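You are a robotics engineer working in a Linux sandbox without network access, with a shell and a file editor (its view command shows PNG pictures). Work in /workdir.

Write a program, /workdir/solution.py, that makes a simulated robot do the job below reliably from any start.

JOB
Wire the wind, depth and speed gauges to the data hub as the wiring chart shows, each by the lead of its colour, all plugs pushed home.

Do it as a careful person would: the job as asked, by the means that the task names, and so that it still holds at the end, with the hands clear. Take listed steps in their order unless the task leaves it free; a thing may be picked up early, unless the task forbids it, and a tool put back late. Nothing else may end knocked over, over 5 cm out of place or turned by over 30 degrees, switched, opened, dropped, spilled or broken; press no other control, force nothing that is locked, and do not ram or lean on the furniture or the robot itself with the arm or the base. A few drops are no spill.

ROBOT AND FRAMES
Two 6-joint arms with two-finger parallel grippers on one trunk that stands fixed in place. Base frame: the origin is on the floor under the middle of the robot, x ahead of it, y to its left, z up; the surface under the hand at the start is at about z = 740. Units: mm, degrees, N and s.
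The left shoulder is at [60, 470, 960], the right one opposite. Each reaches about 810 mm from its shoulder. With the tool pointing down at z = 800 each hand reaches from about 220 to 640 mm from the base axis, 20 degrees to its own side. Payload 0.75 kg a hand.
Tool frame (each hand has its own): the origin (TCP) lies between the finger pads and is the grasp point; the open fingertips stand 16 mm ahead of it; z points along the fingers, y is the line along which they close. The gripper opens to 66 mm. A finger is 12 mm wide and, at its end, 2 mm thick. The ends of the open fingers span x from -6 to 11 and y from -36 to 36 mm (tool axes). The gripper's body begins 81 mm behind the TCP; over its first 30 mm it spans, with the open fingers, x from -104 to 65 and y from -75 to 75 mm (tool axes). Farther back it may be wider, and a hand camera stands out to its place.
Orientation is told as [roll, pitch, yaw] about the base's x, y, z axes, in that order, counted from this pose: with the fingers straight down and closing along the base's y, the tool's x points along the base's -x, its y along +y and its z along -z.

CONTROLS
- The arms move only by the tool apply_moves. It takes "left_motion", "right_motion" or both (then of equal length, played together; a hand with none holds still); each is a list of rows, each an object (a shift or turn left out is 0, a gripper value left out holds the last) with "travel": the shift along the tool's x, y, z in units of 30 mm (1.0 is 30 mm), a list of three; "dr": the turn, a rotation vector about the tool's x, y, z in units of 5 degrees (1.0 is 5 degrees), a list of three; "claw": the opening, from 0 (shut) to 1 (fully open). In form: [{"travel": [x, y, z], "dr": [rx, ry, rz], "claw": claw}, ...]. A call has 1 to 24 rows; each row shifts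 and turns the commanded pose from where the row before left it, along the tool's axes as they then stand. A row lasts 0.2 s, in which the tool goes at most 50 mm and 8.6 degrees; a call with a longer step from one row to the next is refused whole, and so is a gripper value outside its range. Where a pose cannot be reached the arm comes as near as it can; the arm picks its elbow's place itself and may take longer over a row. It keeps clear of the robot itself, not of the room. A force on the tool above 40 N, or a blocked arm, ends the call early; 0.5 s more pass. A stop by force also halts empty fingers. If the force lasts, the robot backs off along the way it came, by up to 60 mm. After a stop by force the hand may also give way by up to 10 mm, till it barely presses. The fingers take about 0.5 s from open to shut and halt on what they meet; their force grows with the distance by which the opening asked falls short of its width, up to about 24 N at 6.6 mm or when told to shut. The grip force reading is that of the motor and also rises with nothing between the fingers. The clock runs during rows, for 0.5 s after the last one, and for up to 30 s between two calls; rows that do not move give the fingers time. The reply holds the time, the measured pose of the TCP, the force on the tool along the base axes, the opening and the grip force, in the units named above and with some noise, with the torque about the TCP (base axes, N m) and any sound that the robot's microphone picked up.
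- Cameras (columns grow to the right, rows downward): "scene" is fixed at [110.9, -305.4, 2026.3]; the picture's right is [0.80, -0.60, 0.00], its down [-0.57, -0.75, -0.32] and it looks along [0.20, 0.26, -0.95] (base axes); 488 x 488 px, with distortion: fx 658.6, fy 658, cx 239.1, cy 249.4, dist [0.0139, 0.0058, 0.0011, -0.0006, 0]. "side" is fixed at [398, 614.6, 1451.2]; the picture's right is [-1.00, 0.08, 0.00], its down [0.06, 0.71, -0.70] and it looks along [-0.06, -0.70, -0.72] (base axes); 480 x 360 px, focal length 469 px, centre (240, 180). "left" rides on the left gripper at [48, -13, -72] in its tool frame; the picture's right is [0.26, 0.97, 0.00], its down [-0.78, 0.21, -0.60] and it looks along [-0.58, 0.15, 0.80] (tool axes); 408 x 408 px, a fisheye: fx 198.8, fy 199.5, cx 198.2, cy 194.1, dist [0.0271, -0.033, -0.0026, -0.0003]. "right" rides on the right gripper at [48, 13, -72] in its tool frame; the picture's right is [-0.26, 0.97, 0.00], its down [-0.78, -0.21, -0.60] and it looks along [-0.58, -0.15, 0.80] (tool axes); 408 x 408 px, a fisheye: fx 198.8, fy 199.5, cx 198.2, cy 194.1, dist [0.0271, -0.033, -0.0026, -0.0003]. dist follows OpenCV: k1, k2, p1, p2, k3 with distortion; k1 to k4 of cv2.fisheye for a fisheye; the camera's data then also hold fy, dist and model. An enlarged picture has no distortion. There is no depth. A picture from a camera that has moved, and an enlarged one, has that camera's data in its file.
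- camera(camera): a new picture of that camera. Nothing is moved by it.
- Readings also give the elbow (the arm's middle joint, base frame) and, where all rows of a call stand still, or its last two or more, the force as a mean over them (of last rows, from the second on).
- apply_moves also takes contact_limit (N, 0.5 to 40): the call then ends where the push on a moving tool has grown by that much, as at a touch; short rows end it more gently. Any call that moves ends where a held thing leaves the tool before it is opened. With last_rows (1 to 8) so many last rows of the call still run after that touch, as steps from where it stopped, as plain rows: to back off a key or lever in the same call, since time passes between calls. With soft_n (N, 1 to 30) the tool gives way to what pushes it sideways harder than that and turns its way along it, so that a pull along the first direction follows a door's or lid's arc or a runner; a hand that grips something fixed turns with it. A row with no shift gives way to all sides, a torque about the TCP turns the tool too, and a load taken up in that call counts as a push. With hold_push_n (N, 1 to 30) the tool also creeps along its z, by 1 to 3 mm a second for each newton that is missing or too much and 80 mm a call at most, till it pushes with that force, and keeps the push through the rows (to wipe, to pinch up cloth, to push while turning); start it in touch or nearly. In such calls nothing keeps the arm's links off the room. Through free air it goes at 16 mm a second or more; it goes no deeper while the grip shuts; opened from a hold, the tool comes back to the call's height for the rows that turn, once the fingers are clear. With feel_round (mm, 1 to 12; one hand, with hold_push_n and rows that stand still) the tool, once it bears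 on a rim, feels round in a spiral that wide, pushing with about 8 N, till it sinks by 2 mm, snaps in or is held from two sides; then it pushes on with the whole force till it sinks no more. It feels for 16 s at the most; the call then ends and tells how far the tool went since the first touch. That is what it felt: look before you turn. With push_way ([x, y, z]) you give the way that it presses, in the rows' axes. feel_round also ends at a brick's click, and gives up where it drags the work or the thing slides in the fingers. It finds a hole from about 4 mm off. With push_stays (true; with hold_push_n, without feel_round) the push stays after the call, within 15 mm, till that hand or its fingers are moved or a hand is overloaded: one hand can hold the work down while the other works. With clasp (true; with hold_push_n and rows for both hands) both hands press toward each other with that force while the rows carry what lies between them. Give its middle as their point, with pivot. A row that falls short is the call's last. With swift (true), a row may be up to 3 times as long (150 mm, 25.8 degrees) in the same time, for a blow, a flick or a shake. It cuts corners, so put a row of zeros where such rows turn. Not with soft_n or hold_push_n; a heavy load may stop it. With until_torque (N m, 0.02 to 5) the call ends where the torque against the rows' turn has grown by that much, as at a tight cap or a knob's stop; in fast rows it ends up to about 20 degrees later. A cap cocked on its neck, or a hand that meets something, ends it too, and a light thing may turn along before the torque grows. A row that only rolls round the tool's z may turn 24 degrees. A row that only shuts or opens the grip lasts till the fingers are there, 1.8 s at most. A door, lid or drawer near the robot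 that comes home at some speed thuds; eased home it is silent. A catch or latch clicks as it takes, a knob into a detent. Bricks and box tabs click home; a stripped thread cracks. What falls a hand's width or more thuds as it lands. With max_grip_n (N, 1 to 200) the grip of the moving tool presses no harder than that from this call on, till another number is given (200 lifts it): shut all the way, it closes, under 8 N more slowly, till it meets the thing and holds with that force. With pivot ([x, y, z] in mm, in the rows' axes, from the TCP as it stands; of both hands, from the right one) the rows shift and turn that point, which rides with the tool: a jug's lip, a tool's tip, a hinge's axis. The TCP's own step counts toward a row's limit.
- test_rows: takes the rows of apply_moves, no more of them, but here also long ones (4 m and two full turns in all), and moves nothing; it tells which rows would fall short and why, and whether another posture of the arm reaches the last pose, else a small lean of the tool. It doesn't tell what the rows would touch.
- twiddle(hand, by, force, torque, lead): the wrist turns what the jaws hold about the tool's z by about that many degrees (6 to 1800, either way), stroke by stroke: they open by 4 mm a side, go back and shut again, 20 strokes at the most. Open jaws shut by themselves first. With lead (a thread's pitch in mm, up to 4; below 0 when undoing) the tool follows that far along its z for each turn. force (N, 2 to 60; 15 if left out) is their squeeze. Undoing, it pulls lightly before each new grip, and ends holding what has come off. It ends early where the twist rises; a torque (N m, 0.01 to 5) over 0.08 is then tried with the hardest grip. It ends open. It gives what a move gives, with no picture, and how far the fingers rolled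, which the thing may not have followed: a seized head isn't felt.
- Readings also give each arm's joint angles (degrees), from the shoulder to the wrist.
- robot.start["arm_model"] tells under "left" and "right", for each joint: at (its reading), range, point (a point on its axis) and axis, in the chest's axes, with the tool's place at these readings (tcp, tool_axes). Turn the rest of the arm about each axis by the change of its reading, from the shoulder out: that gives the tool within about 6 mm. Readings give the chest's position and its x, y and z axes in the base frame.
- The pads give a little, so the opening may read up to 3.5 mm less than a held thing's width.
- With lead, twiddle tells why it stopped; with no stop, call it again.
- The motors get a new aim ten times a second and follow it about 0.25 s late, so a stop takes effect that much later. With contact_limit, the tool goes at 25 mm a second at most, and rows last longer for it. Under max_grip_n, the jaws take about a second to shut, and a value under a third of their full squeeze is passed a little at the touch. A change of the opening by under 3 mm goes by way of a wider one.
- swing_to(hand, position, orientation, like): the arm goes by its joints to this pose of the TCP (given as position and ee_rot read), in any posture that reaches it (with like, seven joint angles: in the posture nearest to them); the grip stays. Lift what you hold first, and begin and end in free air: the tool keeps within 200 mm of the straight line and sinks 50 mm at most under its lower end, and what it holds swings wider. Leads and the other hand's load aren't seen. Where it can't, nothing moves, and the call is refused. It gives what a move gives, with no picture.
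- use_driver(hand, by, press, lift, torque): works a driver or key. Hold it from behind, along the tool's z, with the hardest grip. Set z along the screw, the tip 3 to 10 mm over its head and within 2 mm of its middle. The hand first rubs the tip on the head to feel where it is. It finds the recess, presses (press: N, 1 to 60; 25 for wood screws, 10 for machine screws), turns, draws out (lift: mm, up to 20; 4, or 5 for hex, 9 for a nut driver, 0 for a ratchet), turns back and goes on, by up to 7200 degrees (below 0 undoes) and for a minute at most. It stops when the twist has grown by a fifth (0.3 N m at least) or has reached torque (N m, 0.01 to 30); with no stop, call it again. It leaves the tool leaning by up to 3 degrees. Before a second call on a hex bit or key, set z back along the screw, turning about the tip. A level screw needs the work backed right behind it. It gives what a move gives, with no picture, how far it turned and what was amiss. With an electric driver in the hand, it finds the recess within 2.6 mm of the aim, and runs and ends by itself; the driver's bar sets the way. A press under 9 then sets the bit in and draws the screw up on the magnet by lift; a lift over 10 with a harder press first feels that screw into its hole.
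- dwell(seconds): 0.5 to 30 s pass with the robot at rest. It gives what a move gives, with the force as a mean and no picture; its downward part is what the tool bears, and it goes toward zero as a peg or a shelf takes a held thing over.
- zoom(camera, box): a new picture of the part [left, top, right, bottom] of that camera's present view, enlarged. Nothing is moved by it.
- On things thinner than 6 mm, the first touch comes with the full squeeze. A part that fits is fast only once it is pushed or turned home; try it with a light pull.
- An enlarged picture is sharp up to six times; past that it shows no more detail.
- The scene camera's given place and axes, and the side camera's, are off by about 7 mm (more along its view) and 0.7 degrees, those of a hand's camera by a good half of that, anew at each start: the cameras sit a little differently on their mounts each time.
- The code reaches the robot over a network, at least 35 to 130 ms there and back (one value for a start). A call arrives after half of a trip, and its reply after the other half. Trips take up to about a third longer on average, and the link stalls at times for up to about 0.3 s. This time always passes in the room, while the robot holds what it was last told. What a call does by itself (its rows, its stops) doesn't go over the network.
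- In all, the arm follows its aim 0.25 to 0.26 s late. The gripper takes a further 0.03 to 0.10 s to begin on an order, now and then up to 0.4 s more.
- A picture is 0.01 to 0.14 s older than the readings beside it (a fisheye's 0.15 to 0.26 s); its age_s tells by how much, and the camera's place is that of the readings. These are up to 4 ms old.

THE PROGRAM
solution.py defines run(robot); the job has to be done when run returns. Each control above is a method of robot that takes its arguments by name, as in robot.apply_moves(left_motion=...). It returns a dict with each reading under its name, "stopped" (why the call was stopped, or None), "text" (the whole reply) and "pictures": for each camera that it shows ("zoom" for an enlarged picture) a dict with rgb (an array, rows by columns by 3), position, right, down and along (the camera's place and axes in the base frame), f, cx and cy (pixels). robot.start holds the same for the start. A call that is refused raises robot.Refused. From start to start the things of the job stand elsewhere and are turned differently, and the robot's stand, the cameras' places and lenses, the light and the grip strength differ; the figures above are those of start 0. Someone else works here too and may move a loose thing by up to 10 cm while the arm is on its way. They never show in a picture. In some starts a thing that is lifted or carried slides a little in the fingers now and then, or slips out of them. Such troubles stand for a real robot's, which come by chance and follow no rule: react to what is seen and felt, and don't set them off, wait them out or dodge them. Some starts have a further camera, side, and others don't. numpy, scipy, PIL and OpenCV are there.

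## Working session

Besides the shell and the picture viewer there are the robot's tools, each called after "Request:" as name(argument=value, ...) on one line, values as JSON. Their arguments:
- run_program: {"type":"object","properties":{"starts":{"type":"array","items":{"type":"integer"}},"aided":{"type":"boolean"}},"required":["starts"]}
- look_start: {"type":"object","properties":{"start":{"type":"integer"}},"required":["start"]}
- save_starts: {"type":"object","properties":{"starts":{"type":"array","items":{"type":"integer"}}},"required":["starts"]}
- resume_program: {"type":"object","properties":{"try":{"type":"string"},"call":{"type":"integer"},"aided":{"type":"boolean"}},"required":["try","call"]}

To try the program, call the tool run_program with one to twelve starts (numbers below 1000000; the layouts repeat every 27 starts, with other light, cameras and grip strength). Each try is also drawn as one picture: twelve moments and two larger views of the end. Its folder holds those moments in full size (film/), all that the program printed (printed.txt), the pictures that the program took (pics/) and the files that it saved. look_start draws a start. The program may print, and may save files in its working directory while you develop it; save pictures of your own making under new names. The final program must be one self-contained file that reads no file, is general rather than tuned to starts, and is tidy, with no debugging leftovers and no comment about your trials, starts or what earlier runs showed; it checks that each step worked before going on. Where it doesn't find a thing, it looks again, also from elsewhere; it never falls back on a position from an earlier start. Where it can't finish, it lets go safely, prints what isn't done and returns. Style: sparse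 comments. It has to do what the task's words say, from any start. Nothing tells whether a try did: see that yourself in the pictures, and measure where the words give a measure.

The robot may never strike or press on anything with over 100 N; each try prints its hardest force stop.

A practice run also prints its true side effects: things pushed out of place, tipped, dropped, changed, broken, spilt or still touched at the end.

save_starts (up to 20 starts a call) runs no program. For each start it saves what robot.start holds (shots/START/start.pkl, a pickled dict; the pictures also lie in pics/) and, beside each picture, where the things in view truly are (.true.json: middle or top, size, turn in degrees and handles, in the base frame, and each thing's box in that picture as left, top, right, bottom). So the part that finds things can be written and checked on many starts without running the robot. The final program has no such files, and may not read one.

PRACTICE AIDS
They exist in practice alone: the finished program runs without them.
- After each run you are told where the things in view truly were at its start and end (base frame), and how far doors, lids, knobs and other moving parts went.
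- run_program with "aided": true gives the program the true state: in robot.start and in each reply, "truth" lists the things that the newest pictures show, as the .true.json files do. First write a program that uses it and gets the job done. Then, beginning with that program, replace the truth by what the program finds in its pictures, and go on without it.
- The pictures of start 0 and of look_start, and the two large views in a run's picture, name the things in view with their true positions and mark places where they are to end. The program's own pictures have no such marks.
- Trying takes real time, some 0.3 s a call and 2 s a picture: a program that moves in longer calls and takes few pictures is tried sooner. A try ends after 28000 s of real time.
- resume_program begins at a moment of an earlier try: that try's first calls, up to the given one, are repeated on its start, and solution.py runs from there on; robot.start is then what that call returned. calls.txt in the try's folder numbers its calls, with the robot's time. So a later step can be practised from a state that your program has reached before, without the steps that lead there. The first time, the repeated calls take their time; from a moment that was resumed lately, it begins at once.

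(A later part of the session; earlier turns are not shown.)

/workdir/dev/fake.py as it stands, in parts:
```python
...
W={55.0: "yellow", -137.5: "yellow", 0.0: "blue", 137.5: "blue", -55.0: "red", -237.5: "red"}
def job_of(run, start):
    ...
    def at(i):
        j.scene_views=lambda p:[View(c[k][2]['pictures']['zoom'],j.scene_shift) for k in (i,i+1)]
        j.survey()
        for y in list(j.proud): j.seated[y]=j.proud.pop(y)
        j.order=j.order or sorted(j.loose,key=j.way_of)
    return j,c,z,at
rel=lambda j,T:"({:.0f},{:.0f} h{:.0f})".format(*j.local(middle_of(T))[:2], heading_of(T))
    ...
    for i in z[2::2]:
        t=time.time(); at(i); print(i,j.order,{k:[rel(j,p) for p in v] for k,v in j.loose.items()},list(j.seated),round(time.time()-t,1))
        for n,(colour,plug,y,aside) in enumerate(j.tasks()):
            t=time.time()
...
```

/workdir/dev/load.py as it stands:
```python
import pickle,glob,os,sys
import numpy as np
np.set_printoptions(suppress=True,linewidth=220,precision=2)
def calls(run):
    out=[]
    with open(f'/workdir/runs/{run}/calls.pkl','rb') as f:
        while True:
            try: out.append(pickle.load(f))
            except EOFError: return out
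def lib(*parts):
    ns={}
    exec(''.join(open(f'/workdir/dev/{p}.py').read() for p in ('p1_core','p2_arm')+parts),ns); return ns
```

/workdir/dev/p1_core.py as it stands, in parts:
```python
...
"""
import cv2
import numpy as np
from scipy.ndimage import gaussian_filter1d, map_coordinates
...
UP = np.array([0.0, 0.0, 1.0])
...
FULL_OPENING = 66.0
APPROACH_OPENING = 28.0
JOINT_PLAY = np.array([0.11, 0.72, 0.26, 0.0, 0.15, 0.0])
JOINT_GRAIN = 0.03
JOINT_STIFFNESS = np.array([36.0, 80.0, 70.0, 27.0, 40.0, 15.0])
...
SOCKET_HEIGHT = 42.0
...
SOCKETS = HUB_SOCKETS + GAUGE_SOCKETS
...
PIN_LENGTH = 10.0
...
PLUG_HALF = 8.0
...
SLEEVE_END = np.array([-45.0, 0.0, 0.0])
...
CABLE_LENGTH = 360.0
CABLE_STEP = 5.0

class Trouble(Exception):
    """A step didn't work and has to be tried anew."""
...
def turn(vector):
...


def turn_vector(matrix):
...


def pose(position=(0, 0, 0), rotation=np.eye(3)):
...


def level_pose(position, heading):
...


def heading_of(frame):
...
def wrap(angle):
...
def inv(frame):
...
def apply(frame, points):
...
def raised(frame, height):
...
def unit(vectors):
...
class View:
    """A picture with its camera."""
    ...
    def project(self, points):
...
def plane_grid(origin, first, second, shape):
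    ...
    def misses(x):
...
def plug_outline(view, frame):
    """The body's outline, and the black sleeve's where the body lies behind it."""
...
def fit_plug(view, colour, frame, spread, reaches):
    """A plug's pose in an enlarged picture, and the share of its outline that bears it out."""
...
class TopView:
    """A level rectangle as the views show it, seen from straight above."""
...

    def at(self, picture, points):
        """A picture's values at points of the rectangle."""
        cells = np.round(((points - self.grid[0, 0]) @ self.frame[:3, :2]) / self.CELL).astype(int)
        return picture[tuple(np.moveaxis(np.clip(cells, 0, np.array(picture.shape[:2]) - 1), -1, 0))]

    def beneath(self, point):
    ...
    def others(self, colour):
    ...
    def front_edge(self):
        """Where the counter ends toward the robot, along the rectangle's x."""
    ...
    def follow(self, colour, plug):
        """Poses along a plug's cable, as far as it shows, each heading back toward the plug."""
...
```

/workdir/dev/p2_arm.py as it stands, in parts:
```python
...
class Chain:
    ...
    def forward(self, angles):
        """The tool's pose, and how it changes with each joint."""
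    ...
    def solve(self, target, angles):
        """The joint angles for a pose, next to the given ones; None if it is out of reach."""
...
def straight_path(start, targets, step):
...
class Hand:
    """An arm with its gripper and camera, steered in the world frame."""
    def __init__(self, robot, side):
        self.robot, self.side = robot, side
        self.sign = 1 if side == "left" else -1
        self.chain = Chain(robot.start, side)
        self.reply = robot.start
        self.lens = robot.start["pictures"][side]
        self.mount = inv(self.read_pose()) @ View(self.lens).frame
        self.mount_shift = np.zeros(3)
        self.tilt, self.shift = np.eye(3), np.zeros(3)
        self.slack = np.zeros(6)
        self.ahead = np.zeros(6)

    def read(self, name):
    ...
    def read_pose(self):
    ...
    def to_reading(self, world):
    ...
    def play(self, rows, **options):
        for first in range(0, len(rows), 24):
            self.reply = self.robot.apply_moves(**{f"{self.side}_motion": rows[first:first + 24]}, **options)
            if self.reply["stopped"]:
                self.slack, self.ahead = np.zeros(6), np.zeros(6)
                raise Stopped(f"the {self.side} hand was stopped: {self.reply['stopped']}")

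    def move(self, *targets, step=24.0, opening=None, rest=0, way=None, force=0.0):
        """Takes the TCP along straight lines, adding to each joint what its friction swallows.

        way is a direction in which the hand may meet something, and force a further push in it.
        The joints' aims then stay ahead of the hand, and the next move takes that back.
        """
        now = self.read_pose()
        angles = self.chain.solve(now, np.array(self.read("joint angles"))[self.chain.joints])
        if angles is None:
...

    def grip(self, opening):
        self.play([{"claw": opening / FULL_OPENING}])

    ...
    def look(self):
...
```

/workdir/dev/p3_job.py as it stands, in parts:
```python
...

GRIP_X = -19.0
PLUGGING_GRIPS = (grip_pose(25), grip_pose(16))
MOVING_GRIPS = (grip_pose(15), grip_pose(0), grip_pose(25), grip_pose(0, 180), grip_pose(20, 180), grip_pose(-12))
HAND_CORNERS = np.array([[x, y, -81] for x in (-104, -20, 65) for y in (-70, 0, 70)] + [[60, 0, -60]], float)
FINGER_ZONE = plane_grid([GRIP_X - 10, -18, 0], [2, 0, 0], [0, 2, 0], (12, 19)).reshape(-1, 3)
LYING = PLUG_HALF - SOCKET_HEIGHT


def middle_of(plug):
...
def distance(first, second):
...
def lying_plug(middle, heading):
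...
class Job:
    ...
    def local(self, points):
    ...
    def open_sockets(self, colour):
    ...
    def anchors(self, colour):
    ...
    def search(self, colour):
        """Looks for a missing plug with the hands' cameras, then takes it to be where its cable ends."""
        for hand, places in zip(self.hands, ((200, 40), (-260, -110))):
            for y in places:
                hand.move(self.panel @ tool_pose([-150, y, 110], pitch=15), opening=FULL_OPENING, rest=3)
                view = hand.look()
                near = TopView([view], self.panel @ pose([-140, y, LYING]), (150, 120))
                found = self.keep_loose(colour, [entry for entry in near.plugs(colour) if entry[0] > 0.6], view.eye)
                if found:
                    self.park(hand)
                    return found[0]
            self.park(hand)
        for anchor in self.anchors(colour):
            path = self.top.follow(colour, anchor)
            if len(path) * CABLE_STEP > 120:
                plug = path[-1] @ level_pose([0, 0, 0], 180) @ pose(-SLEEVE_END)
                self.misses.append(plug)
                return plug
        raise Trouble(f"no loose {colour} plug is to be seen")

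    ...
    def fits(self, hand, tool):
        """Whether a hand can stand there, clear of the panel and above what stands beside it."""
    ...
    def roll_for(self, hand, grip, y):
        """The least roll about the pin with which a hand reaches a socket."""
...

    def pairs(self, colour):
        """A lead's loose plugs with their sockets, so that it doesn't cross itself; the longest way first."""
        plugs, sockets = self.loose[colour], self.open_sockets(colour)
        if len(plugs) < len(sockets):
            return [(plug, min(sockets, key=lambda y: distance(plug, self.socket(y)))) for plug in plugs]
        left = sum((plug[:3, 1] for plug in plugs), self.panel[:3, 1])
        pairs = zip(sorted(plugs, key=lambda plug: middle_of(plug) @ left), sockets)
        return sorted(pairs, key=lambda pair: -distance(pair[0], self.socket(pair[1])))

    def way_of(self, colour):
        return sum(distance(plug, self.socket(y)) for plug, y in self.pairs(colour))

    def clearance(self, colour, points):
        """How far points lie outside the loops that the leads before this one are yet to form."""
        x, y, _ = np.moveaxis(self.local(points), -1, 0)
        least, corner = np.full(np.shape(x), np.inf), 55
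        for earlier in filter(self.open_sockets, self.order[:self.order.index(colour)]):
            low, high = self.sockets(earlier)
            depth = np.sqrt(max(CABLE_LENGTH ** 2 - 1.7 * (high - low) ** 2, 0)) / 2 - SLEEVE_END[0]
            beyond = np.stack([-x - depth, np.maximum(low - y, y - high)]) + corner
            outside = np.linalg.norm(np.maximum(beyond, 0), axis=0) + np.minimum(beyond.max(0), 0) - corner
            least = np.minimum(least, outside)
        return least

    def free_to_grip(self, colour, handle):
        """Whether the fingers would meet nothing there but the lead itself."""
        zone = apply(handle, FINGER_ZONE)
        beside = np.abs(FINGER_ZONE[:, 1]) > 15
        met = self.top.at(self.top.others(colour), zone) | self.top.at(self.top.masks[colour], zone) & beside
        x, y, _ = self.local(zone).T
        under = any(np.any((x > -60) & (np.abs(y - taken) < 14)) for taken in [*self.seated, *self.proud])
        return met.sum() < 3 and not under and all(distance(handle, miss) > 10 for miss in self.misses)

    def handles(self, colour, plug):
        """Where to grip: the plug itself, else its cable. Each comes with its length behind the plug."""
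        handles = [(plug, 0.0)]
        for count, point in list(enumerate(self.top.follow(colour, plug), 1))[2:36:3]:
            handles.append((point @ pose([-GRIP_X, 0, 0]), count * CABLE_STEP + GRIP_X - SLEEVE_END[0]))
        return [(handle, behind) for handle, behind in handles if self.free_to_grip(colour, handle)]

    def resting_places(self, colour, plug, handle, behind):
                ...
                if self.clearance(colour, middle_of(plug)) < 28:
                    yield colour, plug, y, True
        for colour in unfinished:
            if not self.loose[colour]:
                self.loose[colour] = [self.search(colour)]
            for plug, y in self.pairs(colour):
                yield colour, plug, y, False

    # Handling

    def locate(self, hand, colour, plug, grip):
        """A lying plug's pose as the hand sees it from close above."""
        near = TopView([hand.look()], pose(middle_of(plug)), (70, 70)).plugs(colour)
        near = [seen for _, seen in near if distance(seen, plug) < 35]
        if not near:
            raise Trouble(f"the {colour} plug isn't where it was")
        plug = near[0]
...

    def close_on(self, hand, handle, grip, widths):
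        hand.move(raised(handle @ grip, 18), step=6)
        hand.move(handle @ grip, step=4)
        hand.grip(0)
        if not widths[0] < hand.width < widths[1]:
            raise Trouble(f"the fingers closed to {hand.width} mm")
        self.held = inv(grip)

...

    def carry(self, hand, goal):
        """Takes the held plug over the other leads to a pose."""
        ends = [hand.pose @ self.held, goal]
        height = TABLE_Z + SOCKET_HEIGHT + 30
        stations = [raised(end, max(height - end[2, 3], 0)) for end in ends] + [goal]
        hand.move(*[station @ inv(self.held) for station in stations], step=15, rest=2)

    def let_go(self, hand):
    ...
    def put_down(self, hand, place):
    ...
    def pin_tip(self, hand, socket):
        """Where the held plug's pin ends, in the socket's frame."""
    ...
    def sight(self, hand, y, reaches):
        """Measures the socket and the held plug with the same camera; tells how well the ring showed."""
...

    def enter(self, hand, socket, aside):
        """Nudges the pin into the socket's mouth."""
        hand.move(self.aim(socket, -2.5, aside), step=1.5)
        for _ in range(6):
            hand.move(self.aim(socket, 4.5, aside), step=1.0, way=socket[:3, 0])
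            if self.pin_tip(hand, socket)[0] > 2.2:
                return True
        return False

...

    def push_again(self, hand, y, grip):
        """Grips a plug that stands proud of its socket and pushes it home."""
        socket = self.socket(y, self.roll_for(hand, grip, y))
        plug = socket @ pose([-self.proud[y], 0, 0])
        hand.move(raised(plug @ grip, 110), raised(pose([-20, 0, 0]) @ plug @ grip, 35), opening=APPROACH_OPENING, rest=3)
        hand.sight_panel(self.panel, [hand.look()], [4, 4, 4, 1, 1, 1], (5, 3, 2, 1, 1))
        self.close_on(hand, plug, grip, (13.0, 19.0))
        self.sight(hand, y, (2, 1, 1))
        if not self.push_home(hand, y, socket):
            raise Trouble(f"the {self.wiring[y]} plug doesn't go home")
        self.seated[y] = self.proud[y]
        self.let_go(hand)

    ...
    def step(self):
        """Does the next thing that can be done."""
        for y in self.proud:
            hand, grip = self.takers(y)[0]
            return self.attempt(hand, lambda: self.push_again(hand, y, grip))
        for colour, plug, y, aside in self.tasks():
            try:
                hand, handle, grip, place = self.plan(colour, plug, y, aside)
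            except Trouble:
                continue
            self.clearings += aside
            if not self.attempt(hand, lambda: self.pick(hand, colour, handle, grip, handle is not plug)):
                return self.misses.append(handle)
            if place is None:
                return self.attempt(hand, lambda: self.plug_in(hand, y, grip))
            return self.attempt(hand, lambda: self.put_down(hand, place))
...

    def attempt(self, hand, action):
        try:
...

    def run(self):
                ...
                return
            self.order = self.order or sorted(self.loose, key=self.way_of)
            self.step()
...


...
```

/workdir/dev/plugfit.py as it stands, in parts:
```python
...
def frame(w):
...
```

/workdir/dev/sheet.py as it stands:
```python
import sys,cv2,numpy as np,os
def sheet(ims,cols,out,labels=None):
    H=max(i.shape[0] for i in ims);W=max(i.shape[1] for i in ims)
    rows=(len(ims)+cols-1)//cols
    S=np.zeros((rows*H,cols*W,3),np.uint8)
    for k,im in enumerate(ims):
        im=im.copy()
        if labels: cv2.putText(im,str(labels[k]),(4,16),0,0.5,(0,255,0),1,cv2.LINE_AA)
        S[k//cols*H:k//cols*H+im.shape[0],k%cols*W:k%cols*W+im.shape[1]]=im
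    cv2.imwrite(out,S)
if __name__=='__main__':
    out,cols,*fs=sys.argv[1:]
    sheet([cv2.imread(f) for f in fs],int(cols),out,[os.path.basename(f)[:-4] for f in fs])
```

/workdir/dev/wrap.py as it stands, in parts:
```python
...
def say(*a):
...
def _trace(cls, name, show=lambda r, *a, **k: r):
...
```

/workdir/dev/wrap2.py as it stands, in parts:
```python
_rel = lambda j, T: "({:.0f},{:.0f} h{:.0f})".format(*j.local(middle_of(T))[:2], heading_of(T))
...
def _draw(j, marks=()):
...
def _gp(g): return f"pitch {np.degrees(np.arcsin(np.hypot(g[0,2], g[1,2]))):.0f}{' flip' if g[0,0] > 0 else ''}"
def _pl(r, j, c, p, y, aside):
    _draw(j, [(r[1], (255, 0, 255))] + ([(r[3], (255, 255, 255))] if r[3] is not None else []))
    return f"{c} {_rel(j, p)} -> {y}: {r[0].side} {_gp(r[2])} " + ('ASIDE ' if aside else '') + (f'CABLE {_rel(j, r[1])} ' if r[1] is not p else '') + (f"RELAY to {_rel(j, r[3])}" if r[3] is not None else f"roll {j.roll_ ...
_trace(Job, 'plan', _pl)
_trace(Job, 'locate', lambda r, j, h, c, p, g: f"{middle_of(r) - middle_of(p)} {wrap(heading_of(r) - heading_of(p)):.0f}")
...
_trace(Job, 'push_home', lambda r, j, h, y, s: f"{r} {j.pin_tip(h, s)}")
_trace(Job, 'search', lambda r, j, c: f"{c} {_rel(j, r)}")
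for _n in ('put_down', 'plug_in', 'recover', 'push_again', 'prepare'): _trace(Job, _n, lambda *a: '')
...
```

View /tmp/s.png

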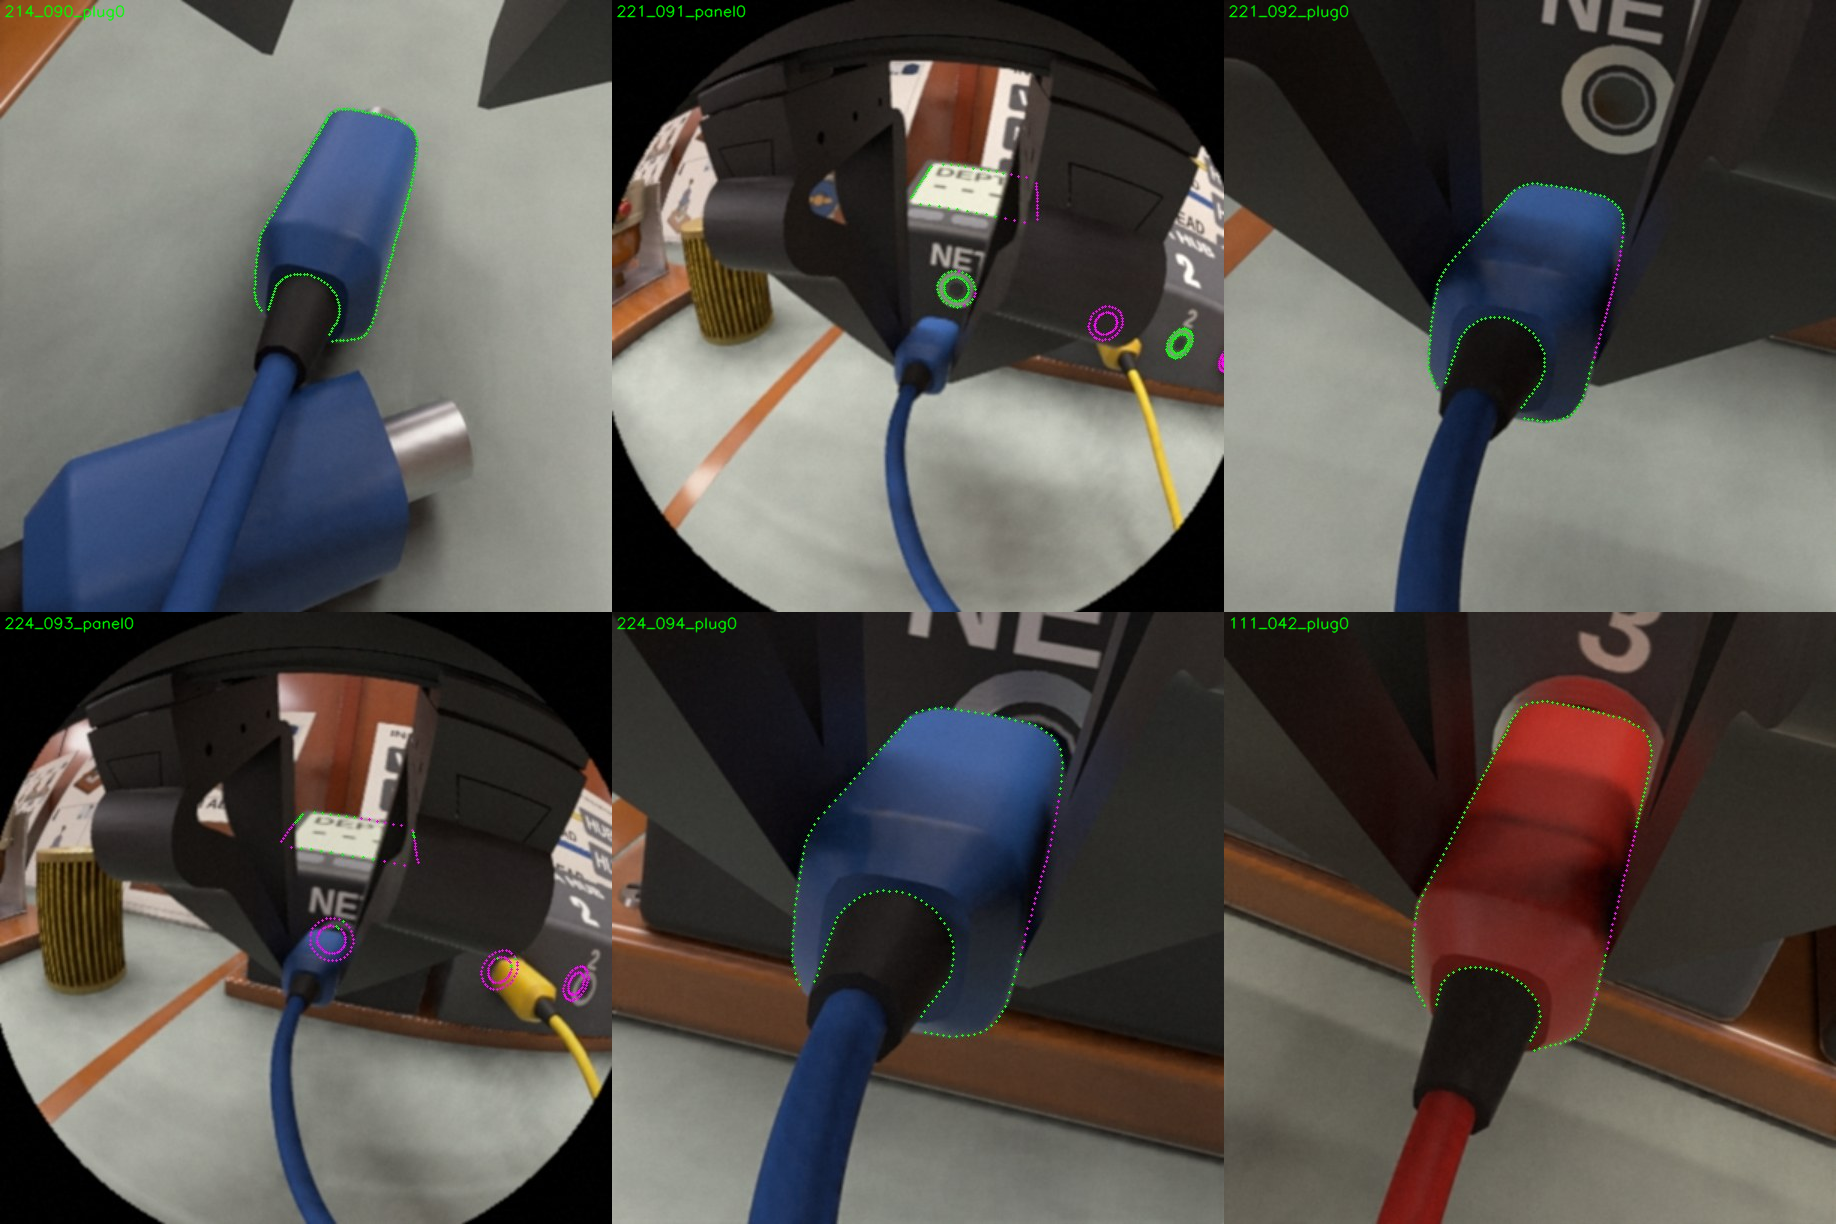

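```bash
cd /workdir && grep -h "pick width" runs/01[34]*/log.txt runs/013*/printed.txt | awk '{print $NF}' | sort -n | uniq -c | tr '\n' ';'; python3 - <<'E'
p='dev/p2_arm.py'; s=open(p).read()
s=s.replace('''        self.slack = np.zeros(6)
        self.ahead = np.zeros(6)
''','''        self.slack, self.push, self.lag = np.zeros((3, 6))
''')
s=s.replace('''                self.slack, self.ahead = np.zeros(6), np.zeros(6)
''','''                self.slack, self.push, self.lag = np.zeros((3, 6))
''')
a=s.index('    def move('); b=s.index('    def grip(')
s=s[:a]+'''    def angles(self):
        angles = self.chain.solve(self.read_pose(), np.array(self.read("joint angles"))[self.chain.joints])
        if angles is None:
            raise Trouble(f"the {self.side} arm is at the end of its reach")
        return angles

    def move(self, *targets, step=24.0, opening=None, rest=0, way=None, force=0.0):
        """Takes the TCP along straight lines, adding to each joint what its friction swallows.

        way is a direction in which the hand may meet something, and force a further push in it.
        The joints' aims then stay ahead of the hand, and the next free move takes that back.
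        """
        angles, slack, before = self.angles(), self.slack, self.push + self.lag
        aim = self.chain.forward(angles + slack + before)[0]
        push, lag = np.zeros((2, 6))
        if way is not None:
            slopes = self.chain.forward(angles)[1]
            push = force * way @ slopes[:3] / JOINT_STIFFNESS
            lag = self.lag - np.linalg.solve(slopes, np.append(way * (way @ slopes[:3] @ self.lag), np.zeros(3)))
        places = list(straight_path(self.read_pose(), [self.to_reading(target) for target in targets], step))
        rows = []
        for count, place in enumerate(places, 1):
            wanted = self.chain.solve(place, angles)
            if wanted is None:
                raise Trouble(f"the way is out of the {self.side} arm's reach")
            moving = np.abs(wanted - angles) > JOINT_GRAIN
            slack = np.where(moving, np.sign(wanted - angles) * JOINT_PLAY, slack)
            angles = np.where(moving, wanted, angles)
            lead = before + (push + lag - before) * count / len(places)
            for goal in straight_path(aim, [self.chain.forward(angles + slack + lead)[0]], 45.0):
                change = inv(aim) @ goal
                rows.append({"travel": (change[:3, 3] / 30).tolist(), "dr": (turn_vector(change[:3, :3]) / 5).tolist()})
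                aim = goal
        if opening is not None:
            rows[0]["claw"] = opening / FULL_OPENING
        self.slack, self.push, self.lag = slack, push, lag
        self.play(rows + [{"travel": [0, 0, 0]}] * rest)
        if way is not None:
            self.lag = lag + angles - self.angles()
        elif np.linalg.norm(self.pose[:3, 3] - targets[-1][:3, 3]) > 35:
            raise Trouble(f"the {self.side} hand fell short")

'''+s[b:]
open(p,'w').write(s)

p='dev/p1_core.py'; s=open(p).read()
s=s.replace('''        cells = np.round(((points - self.grid[0, 0]) @ self.frame[:3, :2]) / self.CELL).astype(int)
        return picture[tuple(np.moveaxis(np.clip(cells, 0, np.array(picture.shape[:2]) - 1), -1, 0))]
''','''        return picture[tuple(np.moveaxis(np.clip(self.cells(points), 0, np.array(picture.shape[:2]) - 1), -1, 0))]
''')
s=s.replace('''    def at(self, picture, points):''','''    def cells(self, points):
        return np.round((points - self.grid[0, 0]) @ self.frame[:3, :2] / self.CELL).astype(np.int32)

    def at(self, picture, points):''')
s=s.replace('''CABLE_STEP = 5.0''','''CABLE_HALF = 2.0
CABLE_STEP = 5.0''')
open(p,'w').write(s)

p='dev/p3_job.py'; s=open(p).read()
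s=s.replace('''FINGER_ZONE = plane_grid([GRIP_X - 10, -18, 0], [2, 0, 0], [0, 2, 0], (12, 19)).reshape(-1, 3)
LYING = PLUG_HALF - SOCKET_HEIGHT
''','''FINGER_ZONE = plane_grid([GRIP_X - 10, -18, 0], [1.5, 0, 0], [0, 1, 0], (15, 37)).reshape(-1, 3)
LYING = PLUG_HALF - SOCKET_HEIGHT

# A place to grip a lead: a plug's pose, or a like one on its cable, so far behind the plug.
Handle = namedtuple("Handle", "cost pose behind opening")
''')
a=s.index('    def pairs('); b=s.index('    # Handling')
s=s[:a]+'''    def pairs(self, colour):
        """A lead's loose plugs with their sockets, in an order that neither crosses nor drags it."""
        plugs, sockets = self.loose[colour], self.open_sockets(colour)
        if len(plugs) < len(sockets):
            return [(plug, min(sockets, key=lambda y: distance(plug, self.socket(y)))) for plug in plugs]
        left = sum((plug[:3, 1] for plug in plugs), self.panel[:3, 1])

        def rank(pair):
            ways = [(distance(plug, self.socket(pair[1])), plug is pair[0]) for plug in plugs]
            return sum(-way if own else 5 * max(way - CABLE_LENGTH, 0) for way, own in ways)

        return sorted(zip(sorted(plugs, key=lambda plug: middle_of(plug) @ left), sockets), key=rank)

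    def clearance(self, colours, points):
        """How far points lie outside the loops that these leads are yet to form."""
        x, y, _ = np.moveaxis(self.local(points), -1, 0)
        least, corner = np.full(np.shape(x), np.inf), 55
        for colour in filter(self.open_sockets, colours):
            low, high = self.sockets(colour)
            depth = np.sqrt(max(CABLE_LENGTH ** 2 - 1.7 * (high - low) ** 2, 0)) / 2 - SLEEVE_END[0]
            beyond = np.stack([-x - depth, np.maximum(low - y, y - high)]) + corner
            outside = np.linalg.norm(np.maximum(beyond, 0), axis=0) + np.minimum(beyond.max(0), 0) - corner
            least = np.minimum(least, outside)
        return least

    def in_the_way(self, order):
        """The loose plugs that a lead wired before theirs would cover."""
        return [(colour, plug, y) for rank, colour in enumerate(order) for plug, y in self.pairs(colour)
                if self.clearance(order[:rank], middle_of(plug)) < 28]

    def best_order(self):
        """The order of the leads: few plugs in the way, and the long ways last."""
        ways = {colour: sum(distance(plug, self.socket(y)) for plug, y in self.pairs(colour)) for colour in self.loose}
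        return min(permutations(sorted(ways)), key=lambda order: 250 * len(self.in_the_way(order))
                   - sum(rank * ways[colour] for rank, colour in enumerate(order)))

    def handle(self, colour, place, behind):
        """Rates a place to grip by the room that the fingers have there."""
        half = CABLE_HALF if behind else PLUG_HALF
        zone, beside = apply(place, FINGER_ZONE), np.abs(FINGER_ZONE[:, 1]) - half
        met = self.top.at(self.top.others(colour), zone) | self.top.at(self.top.masks[colour], zone) & (beside > 7)
        room = np.sort(np.append(beside[met], [10] * 4))[3]
        x, y, _ = self.local(zone).T
        under = any(np.any((x > -60) & (np.abs(y - taken) < 14)) for taken in [*self.seated, *self.proud])
        cost = 2 * max(8 - room, 0) + 20 * np.clip(3.5 - room, 0, 5) + 250 * under
        cost += 60 * sum(distance(place, miss) < 12 for miss in self.misses) + (30 + 0.12 * behind if behind else 0)
        return Handle(cost, place, behind, 2 * (half + np.clip(room - 1.5, 3, 6)))

    def handles(self, colour, plug):
        """Where to grip a plug or its cable, the best first."""
        handles = [self.handle(colour, plug, 0.0)]
        for count, point in list(enumerate(self.top.follow(colour, plug), 1))[2:52:2]:
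            behind = count * CABLE_STEP + GRIP_X - SLEEVE_END[0]
            handles.append(self.handle(colour, point @ pose([-GRIP_X, 0, 0]), behind))
        return sorted(handles, key=lambda handle: handle.cost)

    def swept(self, colours):
        """What lies inside these leads' loose loops, as a picture; it would be dragged along."""
        picture = np.zeros(self.top.seen.shape, np.uint8)
        for colour in colours:
            points = [point[:3, 3] for plug in self.loose[colour] for point in [plug] + self.top.follow(colour, plug)]
            if points:
                cv2.fillConvexPoly(picture, cv2.convexHull(self.top.cells(np.array(points))[:, ::-1].copy()), 1)
        return picture

    def resting_places(self, colour, plug, handle):
        """Places on the counter where a plug could be put down, as (cost, pose), the best first."""
        taken = cv2.morphologyEx(np.uint8(self.top.masks[colour]), cv2.MORPH_OPEN, np.ones((7, 7))) > 0
        taken &= np.linalg.norm(self.top.grid - middle_of(plug), axis=2) > 22
        room = cv2.distanceTransform(np.uint8(~(taken | self.top.others(colour))), cv2.DIST_L2, 5) * self.top.CELL
        edge = self.local(apply(self.top.frame, [self.top.front_edge(), 0, 0]))[0]
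        earlier = self.order[:self.order.index(colour)]

        # A plug drawn by its cable trails, and so points back to where it lay.
        x, y, heading = np.mgrid[-280:-69:10, -280:201:15, -90:91:180 + 1 if handle.behind else 15].reshape(3, -1)
        middles = apply(self.panel, np.stack([x, y, np.full(len(x), LYING)], 1))
        back = middle_of(plug) - middles
        heading = np.degrees(np.arctan2(back[:, 1], back[:, 0])) if handle.behind else heading + heading_of(self.panel)
        ways = turn(np.outer(heading, UP))[:, :, 0]
        tails = middles - max(handle.behind, 60) * ways
        spines = middles[:, None] + ways[:, None] * np.array([22, 7, -3, -13, -28])[:, None]
        travel, turning = np.linalg.norm(back, axis=1), np.abs(wrap(heading - heading_of(handle.pose)))

        cost = -np.minimum((self.top.at(room, spines) + [15, 0, 0, 0, 10]).min(1), 35)
        cost += 0.04 * travel + 0.06 * np.abs(heading) + 0.04 * turning
        cost += 1.5 * np.maximum(50 - self.clearance(earlier, middles), 0)
        cost += 40 * self.top.at(self.swept(earlier), spines).max(1)
        cost += 3 * np.maximum(edge + 18 - x, 0) + np.maximum(edge + 15 - self.local(tails)[:, 0], 0)
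        for partner in self.anchors(colour) + [other for other in self.loose[colour] if other is not plug]:
            span = middles - apply(partner, 2 * SLEEVE_END)
            cost += 0.12 * np.maximum(220 - np.linalg.norm(span, axis=1), 0) - 8 * (unit(span) * ways).sum(1)
        for anchor in self.anchors(colour):
            taut = np.linalg.norm(tails - apply(anchor, SLEEVE_END), axis=1) + max(handle.behind, 60) + 30
            cost += 5 * np.maximum(taut - CABLE_LENGTH, 0)
        if handle.behind:
            cost += 2 * np.maximum(70 - travel, 0) + 0.5 * np.maximum(turning - 50, 0)
        return [(cost[k], lying_plug(middles[k], heading[k])) for k in cost.argsort()[:2500]]

    def plan(self, colour, plug, y, aside, limit):
        """How to take a plug toward its socket: hand, handle, grip and, unless it goes straight in, a place."""
        takers = self.takers(y)
        for handle in self.handles(colour, plug):
            if handle.cost > limit:
                break
            for hand, grip in takers:
                if not aside and not handle.behind and self.fits(hand, plug @ grip):
                    return hand, handle, grip, None
            givers = [(hand, grip) for grip in MOVING_GRIPS for hand in self.hands if self.fits(hand, handle.pose @ grip)]
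            best = (100 + limit, None)
            for cost, place in self.resting_places(colour, plug, handle) if givers else []:
                if cost >= best[0]:
                    break
                if not any(hand.near(raised(place @ grip, 55), 15) and self.fits(hand, place @ grip)
                           for hand, grip in takers):
                    cost += 25 if aside or handle.behind else 150
                goal = place @ pose([-handle.behind, 0, 0])
                for hand, grip in givers if cost < best[0] else []:
                    if hand.near(raised(goal @ grip, 65), 0) and self.fits(hand, goal @ grip):
                        best = (cost, (hand, handle, grip, goal))
                        break
            if best[1]:
                return best[1]
        return None

    def tasks(self):
        """What could be done next, the best first: plug, socket, whether it only goes aside, dearest grip."""
        for task in self.in_the_way(self.order) if self.clearings < 4 else []:
            yield *task, True, 70
        for colour in filter(self.open_sockets, self.order):
            self.loose[colour] = self.loose[colour] or self.search(colour)
            for limit in (70, 400):
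                for plug, y in self.pairs(colour):
                    yield colour, plug, y, False, limit

'''+s[b:]
s=s.replace('''                    return found[0]
''','''                    return found[:1]
''').replace('''                self.misses.append(plug)
                return plug
        raise Trouble(f"no loose {colour} plug is to be seen")''','''                self.misses += [plug] * 7
                return [plug]
        return []''')
a=s.index('    def close_on('); b=s.index('    def carry(')
s=s[:a]+'''    def locate_cable(self, hand, colour, place):
        """A place on a cable as the hand sees it from close above."""
        point = place @ pose([GRIP_X, 0, CABLE_HALF - PLUG_HALF])
        near = TopView([hand.look()], pose(point[:3, 3]), (45, 45))
        shown = cv2.GaussianBlur(np.float32(near.masks[colour]), (0, 0), 1.2)
        line = np.outer(np.arange(-10, 11, 2), [1, 0, 0])
        options = [(aside, bend) for aside in range(-12, 13) for bend in range(-20, 21, 10)]
        scores = [near.at(shown, apply(point @ level_pose([0, aside, 0], bend), line)).mean() - 0.01 * abs(aside)
                  for aside, bend in options]
        if max(scores) < 0.35:
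            raise Trouble(f"the {colour} cable isn't where it was")
        aside, bend = options[np.argmax(scores)]
        return place @ level_pose([GRIP_X, aside, 0], bend) @ pose([-GRIP_X, 0, 0])

    def close_on(self, hand, place, grip, widths):
        hand.move(raised(place @ grip, 18), step=6)
        hand.move(place @ grip, step=4)
        hand.grip(0)
        if not widths[0] < hand.width < widths[1]:
            raise Trouble(f"the fingers closed to {hand.width} mm")
        self.held = inv(grip)

    def pick(self, hand, colour, handle, grip):
        hand.move(raised(handle.pose @ grip, 140), raised(handle.pose @ grip, 55), opening=APPROACH_OPENING, rest=2)
        if handle.behind:
            place, widths = raised(self.locate_cable(hand, colour, handle.pose), -4), CABLE_WIDTHS
        else:
            place, widths = self.locate(hand, colour, handle.pose, grip), PLUG_WIDTHS
        if handle.opening < APPROACH_OPENING:
            hand.grip(handle.opening)
        self.close_on(hand, place, grip, widths)
        back = np.clip(self.local(hand.pose[:3, 3])[0] + 65, 0, 20)
        hand.move(pose(30 * UP - back * self.panel[:3, 0]) @ hand.pose, step=8, rest=2)

'''+s[b:]
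s=s.replace('''GRIP_X = -19.0
''','''GRIP_X = -19.0
PLUG_WIDTHS = (13.0, 17.5)
CABLE_WIDTHS = (0.8, 4.8)
''')
a=s.index('    def enter('); b=s.index('    def push_again(')
s=s[:a]+'''    def line_up(self, hand, y, socket):
        """Holds the plug straight before its socket, with the whole ring in sight."""
        for _ in range(4):
            ring = self.sight(hand, y, (6, 4, 2, 1, 1))
            goal = self.aim(socket, -STAND_OFF)
            if ring > 0.3 and np.linalg.norm(turn_vector((inv(hand.pose) @ goal)[:3, :3])) < 5:
                return
            hand.move(goal, step=6, rest=2)
        raise Trouble("the socket isn't clearly to be seen")

    def enter(self, hand, socket, aside):
        """Nudges the pin into the socket's mouth."""
        for _ in range(3):
            hand.move(self.aim(socket, -3, aside), step=1.5)
            if np.linalg.norm(self.pin_tip(hand, socket)[1:] - aside) < 1.4:
                break
            hand.move(self.aim(socket, -12, aside), step=3)
            hand.move(self.aim(socket, -7, aside), step=1.5)
        for _ in range(3):
            hand.move(self.aim(socket, 4.5, aside), step=1.0, way=socket[:3, 0])
            tip = self.pin_tip(hand, socket)
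            if tip[0] > 2.2 or np.linalg.norm(tip[1:] - aside) > 2.2:
                break
        return tip[0] > 2.2

    def push_home(self, hand, y, socket):
        """Pushes harder and harder till the plug snaps in, then looks whether it is home."""
        for force in (4, 9, 13, 17, 22, 27):
            tip = self.pin_tip(hand, socket)
            if np.linalg.norm(tip[1:]) > 4:
                return False
            goal = self.aim(socket, max(tip[0], PIN_LENGTH), tip[1:] / 2)
            hand.move(goal, step=1.0, rest=3, way=socket[:3, 0], force=force)
            if snapped := "snap" in hand.reply["text"]:
                break
        hand.move(hand.pose, rest=2)
        self.sight(hand, y, (2, 1, 1))
        return self.pin_tip(hand, socket)[0] > PIN_LENGTH - (2.0 if snapped else 0.5)

    def plug_in(self, hand, y, grip):
        socket = self.socket(y, self.roll_for(hand, grip, y))
        self.carry(hand, socket @ pose([-STAND_OFF - PIN_LENGTH, 0, 0]))
        for aside in np.array([(0, 0), (0, 0), (0, -1.3), (0, 1.3), (1.3, 0), (-1.3, 0)]):
            self.line_up(hand, y, socket)
            hand.move(self.aim(socket, -10), step=4, rest=2)
            self.sight(hand, y, (3, 2, 1, 1))
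            if self.enter(hand, socket, aside) and self.push_home(hand, y, socket):
                self.seated[y] = 1.2
                self.let_go(hand)
                return
            hand.move(self.aim(socket, -10), self.aim(socket, -STAND_OFF), step=3, rest=2)
        raise Trouble(f"the {self.wiring[y]} plug doesn't go home")

'''+s[b:]
s=s.replace('''GRIP_X = -19.0
''','''GRIP_X = -19.0
STAND_OFF = 35.0
''')
s=s.replace("self.close_on(hand, plug, grip, (13.0, 19.0))","self.close_on(hand, plug, grip, PLUG_WIDTHS)")
a=s.index('        for colour, plug, y, aside in self.tasks():'); b=s.index('    def attempt(')
s=s[:a]+'''        for colour, plug, y, aside, limit in self.tasks():
            if plan := self.plan(colour, plug, y, aside, limit):
                break
        else:
            raise Trouble("no hand can get at a loose plug")
        hand, handle, grip, place = plan
        self.clearings += aside
        if not self.attempt(hand, lambda: self.pick(hand, colour, handle, grip)):
            self.misses.append(handle.pose)
        elif place is None:
            self.attempt(hand, lambda: self.plug_in(hand, y, grip))
        else:
            self.attempt(hand, lambda: self.put_down(hand, place))

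'''+s[b:]
s=s.replace("self.order or sorted(self.loose, key=self.way_of)","self.order or self.best_order()")
open(p,'w').write(s)
p='dev/p1_core.py'; s=open(p).read()
s=s.replace('''import cv2
import numpy''','''from collections import namedtuple
from itertools import permutations

import cv2
import numpy''')
open(p,'w').write(s)

p='dev/wrap2.py'; s=open(p).read()
a=s.index('def _pl('); b=s.index("_trace(Job, 'plan'")
s=s[:a]+'''def _pl(r, j, c, p, y, aside, limit):
    if r is None: return f"NONE {c} {_rel(j, p)} -> {y} {aside} {limit}"
    h = r[1]
    _draw(j, [(h.pose, (255, 0, 255))] + ([(r[3], (255, 255, 255))] if r[3] is not None else []))
    return f"{c} {_rel(j, p)} -> {y}: {r[0].side} {_gp(r[2])} " + ('ASIDE ' if aside else '') + (f'CABLE{h.behind:.0f} ' if h.behind else '') + (f'cost {h.cost:.0f} open {h.opening:.0f} ' if h.cost else '') + (f"RELAY to {_rel(j, r[3])}" if r[3] is not None else f"roll {j.roll_for(r[0], r[2], y)}")
'''+s[b:]
s=s.replace('''lambda r, j, c: f"{c} {_rel(j, r)}")''','''lambda r, j, c: f"{c} {[_rel(j, p) for p in r]}")
_trace(Job, 'locate_cable', lambda r, j, h, c, p: f"{middle_of(r) - middle_of(p)} {wrap(heading_of(r) - heading_of(p)):.0f}")
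_mv0 = Hand.move
def _mv(h, *t, **k):
    _mv0(h, *t, **k)
    j = _STATE.get('job')
    if j is not None and j.held is not None and k.get('step', 24) <= 3:
        tip = j.local(apply(h.pose @ j.held, [PIN_LENGTH, 0, 0])); y = min(SOCKETS, key=lambda y: abs(y - tip[1]))
        say('      tip', tip - [0, y, 0], 'push' if 'way' in k else '', k.get('force', ''), h.read('ft_force'))
Hand.move = _mv
_in0 = Job.__init__
def _in(j, r): _in0(j, r); _STATE['job'] = j
Job.__init__ = _in''')
open(p,'w').write(s)
p='dev/fake.py'; s=open(p).read()
s=s.replace("sorted(j.loose,key=j.way_of)","j.best_order()")
a=s.index("        for n,(colour")
s=s[:a]+'''        j.search=lambda c:[]
        for n,(colour,plug,y,aside,limit) in enumerate(j.tasks()):
            t=time.time()
            r=j.plan(colour,plug,y,aside,limit)
            if r is None: print('     none',colour,rel(j,plug),round(time.time()-t,1)); continue
            h,hd,g,pl=r
            print('    ',colour,rel(j,plug),y,'aside' if aside else '',h.side,f'cost {hd.cost:.0f} open {hd.opening:.0f}',f'cable{hd.behind:.0f}'+rel(j,hd.pose) if hd.behind else '',rel(j,pl) if pl is not None else 'direct',round(time.time()-t,1))
            break
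'''
s=s.replace("print(i,j.order,{k:[rel(j,p) for p in v] for k,v in j.loose.items()},list(j.seated),round(time.time()-t,1))","print(i,''.join(c[0] for c in j.order),end='')")
open(p,'w').write(s)
E
for s in 0 5 8; do python3 dev/fake.py 014_start$s $s; echo; done; python3 dev/fake.py 013_start0 0
```

```text
      1 1.8;      1 1.9;      1 2.4;      8 14.7;     10 14.8;      3 14.9;      4 15.0;      5 15.1;      2 15.4;      2 15.7;25 ryb     blue (-114,-210 h30) 137.5 aside right cost 0 open 28  (-230,-130 h-60) 0.4
43 ryb     red (-140,-84 h-23) -237.5  right cost 0 open 28  direct 0.1
71 ryb     blue (-166,-90 h60) 137.5 aside right cost 36 open 16 cable51(-195,-132 h48) (-291,-107 h8) 0.3
84 ryb     red (-41,10 h30) -55.0  left cost 0 open 28  direct 0.1
146 ryb     yellow (-96,59 h82) -137.5  left cost 0 open 28  (-80,-115 h-30) 0.3
162 ryb     yellow (-161,79 h67) 55.0  left cost 0 open 28  direct 0.1
191 ryb     yellow (-64,-6 h52) -137.5  right cost 0 open 28  direct 0.1
220 ryb     blue (-64,-287 h-0) 0.0  right cost 0 open 28  direct 0.1
249 ryb     blue (-141,-191 h-60) 0.0  right cost 35 open 16 cable41(-160,-155 h-72) (-232,-51 h-57) 0.2

25 ryb     blue (-124,-231 h15) 0.0 aside right cost 0 open 28  (-170,-280 h-30) 0.6
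42 ryb     blue (-122,-230 h7) 0.0 aside right cost 0 open 28  (-170,-280 h-15) 0.3
60 ryb     red (-56,-117 h37) -237.5  right cost 0 open 28  direct 0.1
90 ryb     red (-107,-36 h45) -55.0  right cost 0 open 28  direct 0.1
119 ryb     red (-12,-44 h-0) -55.0  left cost 0 open 28  direct 0.1
136 ryb     yellow (-92,-117 h-30) -137.5 aside right cost 0 open 28  (-170,-280 h-45) 0.2
163 ryb     yellow (-94,-119 h-30) -137.5 aside right cost 0 open 28  (-230,-175 h-90) 0.2
191 ryb     red (-12,-44 h-0) -55.0  left cost 0 open 28  direct 0.1
207 ryb     red (-12,-44 h-0) -55.0  left cost 0 open 28  direct 0.1
276 ryb     red (-12,-44 h-0) -55.0  left cost 0 open 28  direct 0.1
303 ryb     red (-12,-44 h-0) -55.0  left cost 0 open 28  direct 0.1
317 ryb     red (-12,-44 h-0) -55.0  left cost 0 open 28  direct 0.1
355 ryb     red (-12,-44 h-0) -55.0  left cost 0 open 28  direct 0.1

25 ryb     blue (-132,-260 h30) 0.0 aside right cost 0 open 28  (-170,-280 h-15) 0.4
42 ryb     blue (-132,-260 h30) 0.0 aside right cost 0 open 28  (-250,5 h75) 0.3
59 ryb     blue (-130,-258 h-8) 0.0 aside right cost 0 open 28  (-170,-280 h-15) 0.3
75 ryb     blue (-130,-258 h-8) 0.0 aside right cost 0 open 28  (-170,-280 h-15) 0.5
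91 ryb     red (-165,92 h60) -55.0  right cost 0 open 28  direct 0.1
108 ryb     red (-171,70 h52) -55.0  right cost 0 open 28  direct 0.1
137 ryb     red (-155,38 h45) -55.0  left cost 36 open 16 cable51(-191,1 h45) (-244,-63 h48) 0.1
151 ryb     red (-221,-59 h67) -55.0  right cost 0 open 28  direct 0.1
183 ryb     red (-221,-59 h67) -55.0  right cost 0 open 28  direct 0.1
211 ryb     red (-74,-180 h-8) -237.5  right cost 0 open 28  direct 0.1
238 ryb     blue (-176,-275 h-23) 0.0  right cost 0 open 28  direct 0.1
267 ryb     blue (-256,38 h90) 137.5  left cost 0 open 28  direct 0.1
296 ryb
25 ryb     blue (-114,-210 h30) 137.5 aside right cost 0 open 28  (-230,-130 h-60) 0.4
53 ryb     blue (-114,-210 h30) 137.5 aside right cost 35 open 16 cable41(-149,-230 h30) (-264,-107 h-35) 0.4
84 ryb     yellow (-100,61 h82) -137.5  left cost 0 open 28  (-80,-115 h-30) 0.3
101 ryb     blue (-106,-86 h-0) 137.5 aside left cost 0 open 28  (-70,125 h30) 0.3
130 ryb     blue (-105,-69 h7) 137.5 aside right cost 0 open 28  (-230,-175 h-75) 0.3
159 ryb     red (-51,-120 h-30) -237.5  right cost 0 open 28  direct 0.1
```

```bash
cd /workdir && python3 - <<'E'
p='dev/p3_job.py'; s=open(p).read()
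s=s.replace('''        """The loose plugs that a lead wired before theirs would cover."""
        return [(colour, plug, y) for rank, colour in enumerate(order) for plug, y in self.pairs(colour)
                if self.clearance(order[:rank], middle_of(plug)) < 28]
''','''        """The loose plugs that a lead wired before theirs would cover, the longest way first."""
        covered = [(colour, plug, y) for rank, colour in enumerate(order) for plug, y in self.pairs(colour)
                   if self.clearance(order[:rank], middle_of(plug)) < 28]
        return sorted(covered, key=lambda task: -distance(task[1], self.socket(task[2])))
''')
s=s.replace('''        for partner in self.anchors(colour) + [other for other in self.loose[colour] if other is not plug]:
            span = middles - apply(partner, 2 * SLEEVE_END)
            cost += 0.12 * np.maximum(220 - np.linalg.norm(span, axis=1), 0) - 8 * (unit(span) * ways).sum(1)
''','''        for bight in self.top.follow(colour, plug)[:45][-1:]:
            cost += 25 * (1 - (unit(middles - bight[:3, 3]) * ways).sum(1))
        for partner in self.anchors(colour) + [other for other in self.loose[colour] if other is not plug]:
            cost += 0.12 * np.maximum(200 - np.linalg.norm(middles - middle_of(partner), axis=1), 0)
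''')
open(p,'w').write(s)
E
for s in 0 5 8; do python3 dev/fake.py 014_start$s $s | head -5; echo; done
cat > /tmp/a.py <<'E'
import sys; sys.path.insert(0,'dev')
from fake import *
from sheet import sheet
ims=[]
for run,st in (('014_start0',0),('014_start5',5),('014_start8',8)):
    j,c,z,at=job_of(run,st)
    vs=[View(c[k][2]['pictures']['zoom'],j.scene_shift) for k in z[-2:]]
    out=[]
    for y,col in W.items():
        s=j.socket(y); v=vs[0] if y>-20 else vs[1]
        f,share=fit_plug(v,col,s,[4,2,0.1,0.1,2,2],(5,3,2))
        out.append(f"{y}:{share:.2f} {apply(inv(s),middle_of(f))[:2]-[-17,0]}")
        u=v.project(middle_of(s)).astype(int); S=4
        im=cv2.resize(np.ascontiguousarray(v.rgb[...,::-1]),None,fx=S,fy=S,interpolation=cv2.INTER_CUBIC)
        for q in v.project(apply(f,plug_outline(v,f)[0]))[::3]: cv2.circle(im,tuple(int(t) for t in ((q+.5)*S-.5).round()),1,(0,255,0),-1)
        ims.append(cv2.getRectSubPix(im,(240,240),tuple(map(float,u*S))))
    print(run,vs[0].eye,' '.join(out))
sheet(ims,6,'/tmp/s.png')
E
python3 /tmp/a.py
```

```text
25 ryb     blue (-114,-210 h30) 137.5 aside right cost 0 open 28  (-250,-70 h60) 0.5
43 ryb     red (-140,-84 h-23) -237.5  right cost 0 open 28  direct 0.1
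71 ryb     blue (-166,-90 h60) 137.5 aside right cost 36 open 16 cable51(-195,-132 h48) (-261,-216 h53) 0.4
84 ryb     red (-41,10 h30) -55.0  left cost 0 open 28  direct 0.1
146 ryb     yellow (-96,59 h82) -137.5  left cost 0 open 28  (-150,-40 h-0) 0.3

25 ryb     blue (-148,-137 h22) 137.5 aside right cost 0 open 28  (-230,-55 h60) 0.4
42 ryb     blue (-122,-230 h7) 0.0 aside right cost 0 open 28  (-170,-280 h-30) 0.4
60 ryb     red (-56,-117 h37) -237.5  right cost 0 open 28  direct 0.2
90 ryb     red (-107,-36 h45) -55.0  right cost 0 open 28  direct 0.1
119 ryb     red (-12,-44 h-0) -55.0  left cost 0 open 28  direct 0.1

25 ryb     blue (-176,-176 h30) 137.5 aside right cost 0 open 28  (-220,-40 h45) 0.5
42 ryb     blue (-176,-176 h30) 137.5 aside right cost 0 open 28  (-250,5 h75) 0.5
59 ryb     blue (-130,-258 h-8) 0.0 aside right cost 0 open 28  (-170,-280 h-30) 0.4
75 ryb     blue (-130,-258 h-8) 0.0 aside right cost 0 open 28  (-170,-280 h-30) 0.4
91 ryb     red (-165,92 h60) -55.0  right cost 0 open 28  direct 0.1

014_start0 [ 110.9  -305.4  2032.99] 55.0:0.92 [-1.23  0.06] -137.5:0.91 [-0.98 -0.07] 0.0:0.00 [-0.  0.] 137.5:0.93 [-0.51  0.02] -55.0:0.94 [-0.38 -0.36] -237.5:0.93 [-0.48  0.  ]
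014_start5 [ 364.   -265.4  1694.97] 55.0:0.84 [-0.64  0.84] -137.5:0.78 [-0.82  0.92] 0.0:0.95 [-0.69  0.24] 137.5:0.83 [-0.62  1.43] -55.0:0.47 [-0.76  0.71] -237.5:0.95 [-0.61  0.78]
014_start8 [ 474.9  -307.4  2049.75] 55.0:0.59 [0.05 0.55] -137.5:0.76 [0.19 0.49] 0.0:0.59 [-0.7   0.13] 137.5:0.58 [-0.07  0.69] -55.0:0.56 [0.03 0.19] -237.5:0.85 [0.29 0.97]
```

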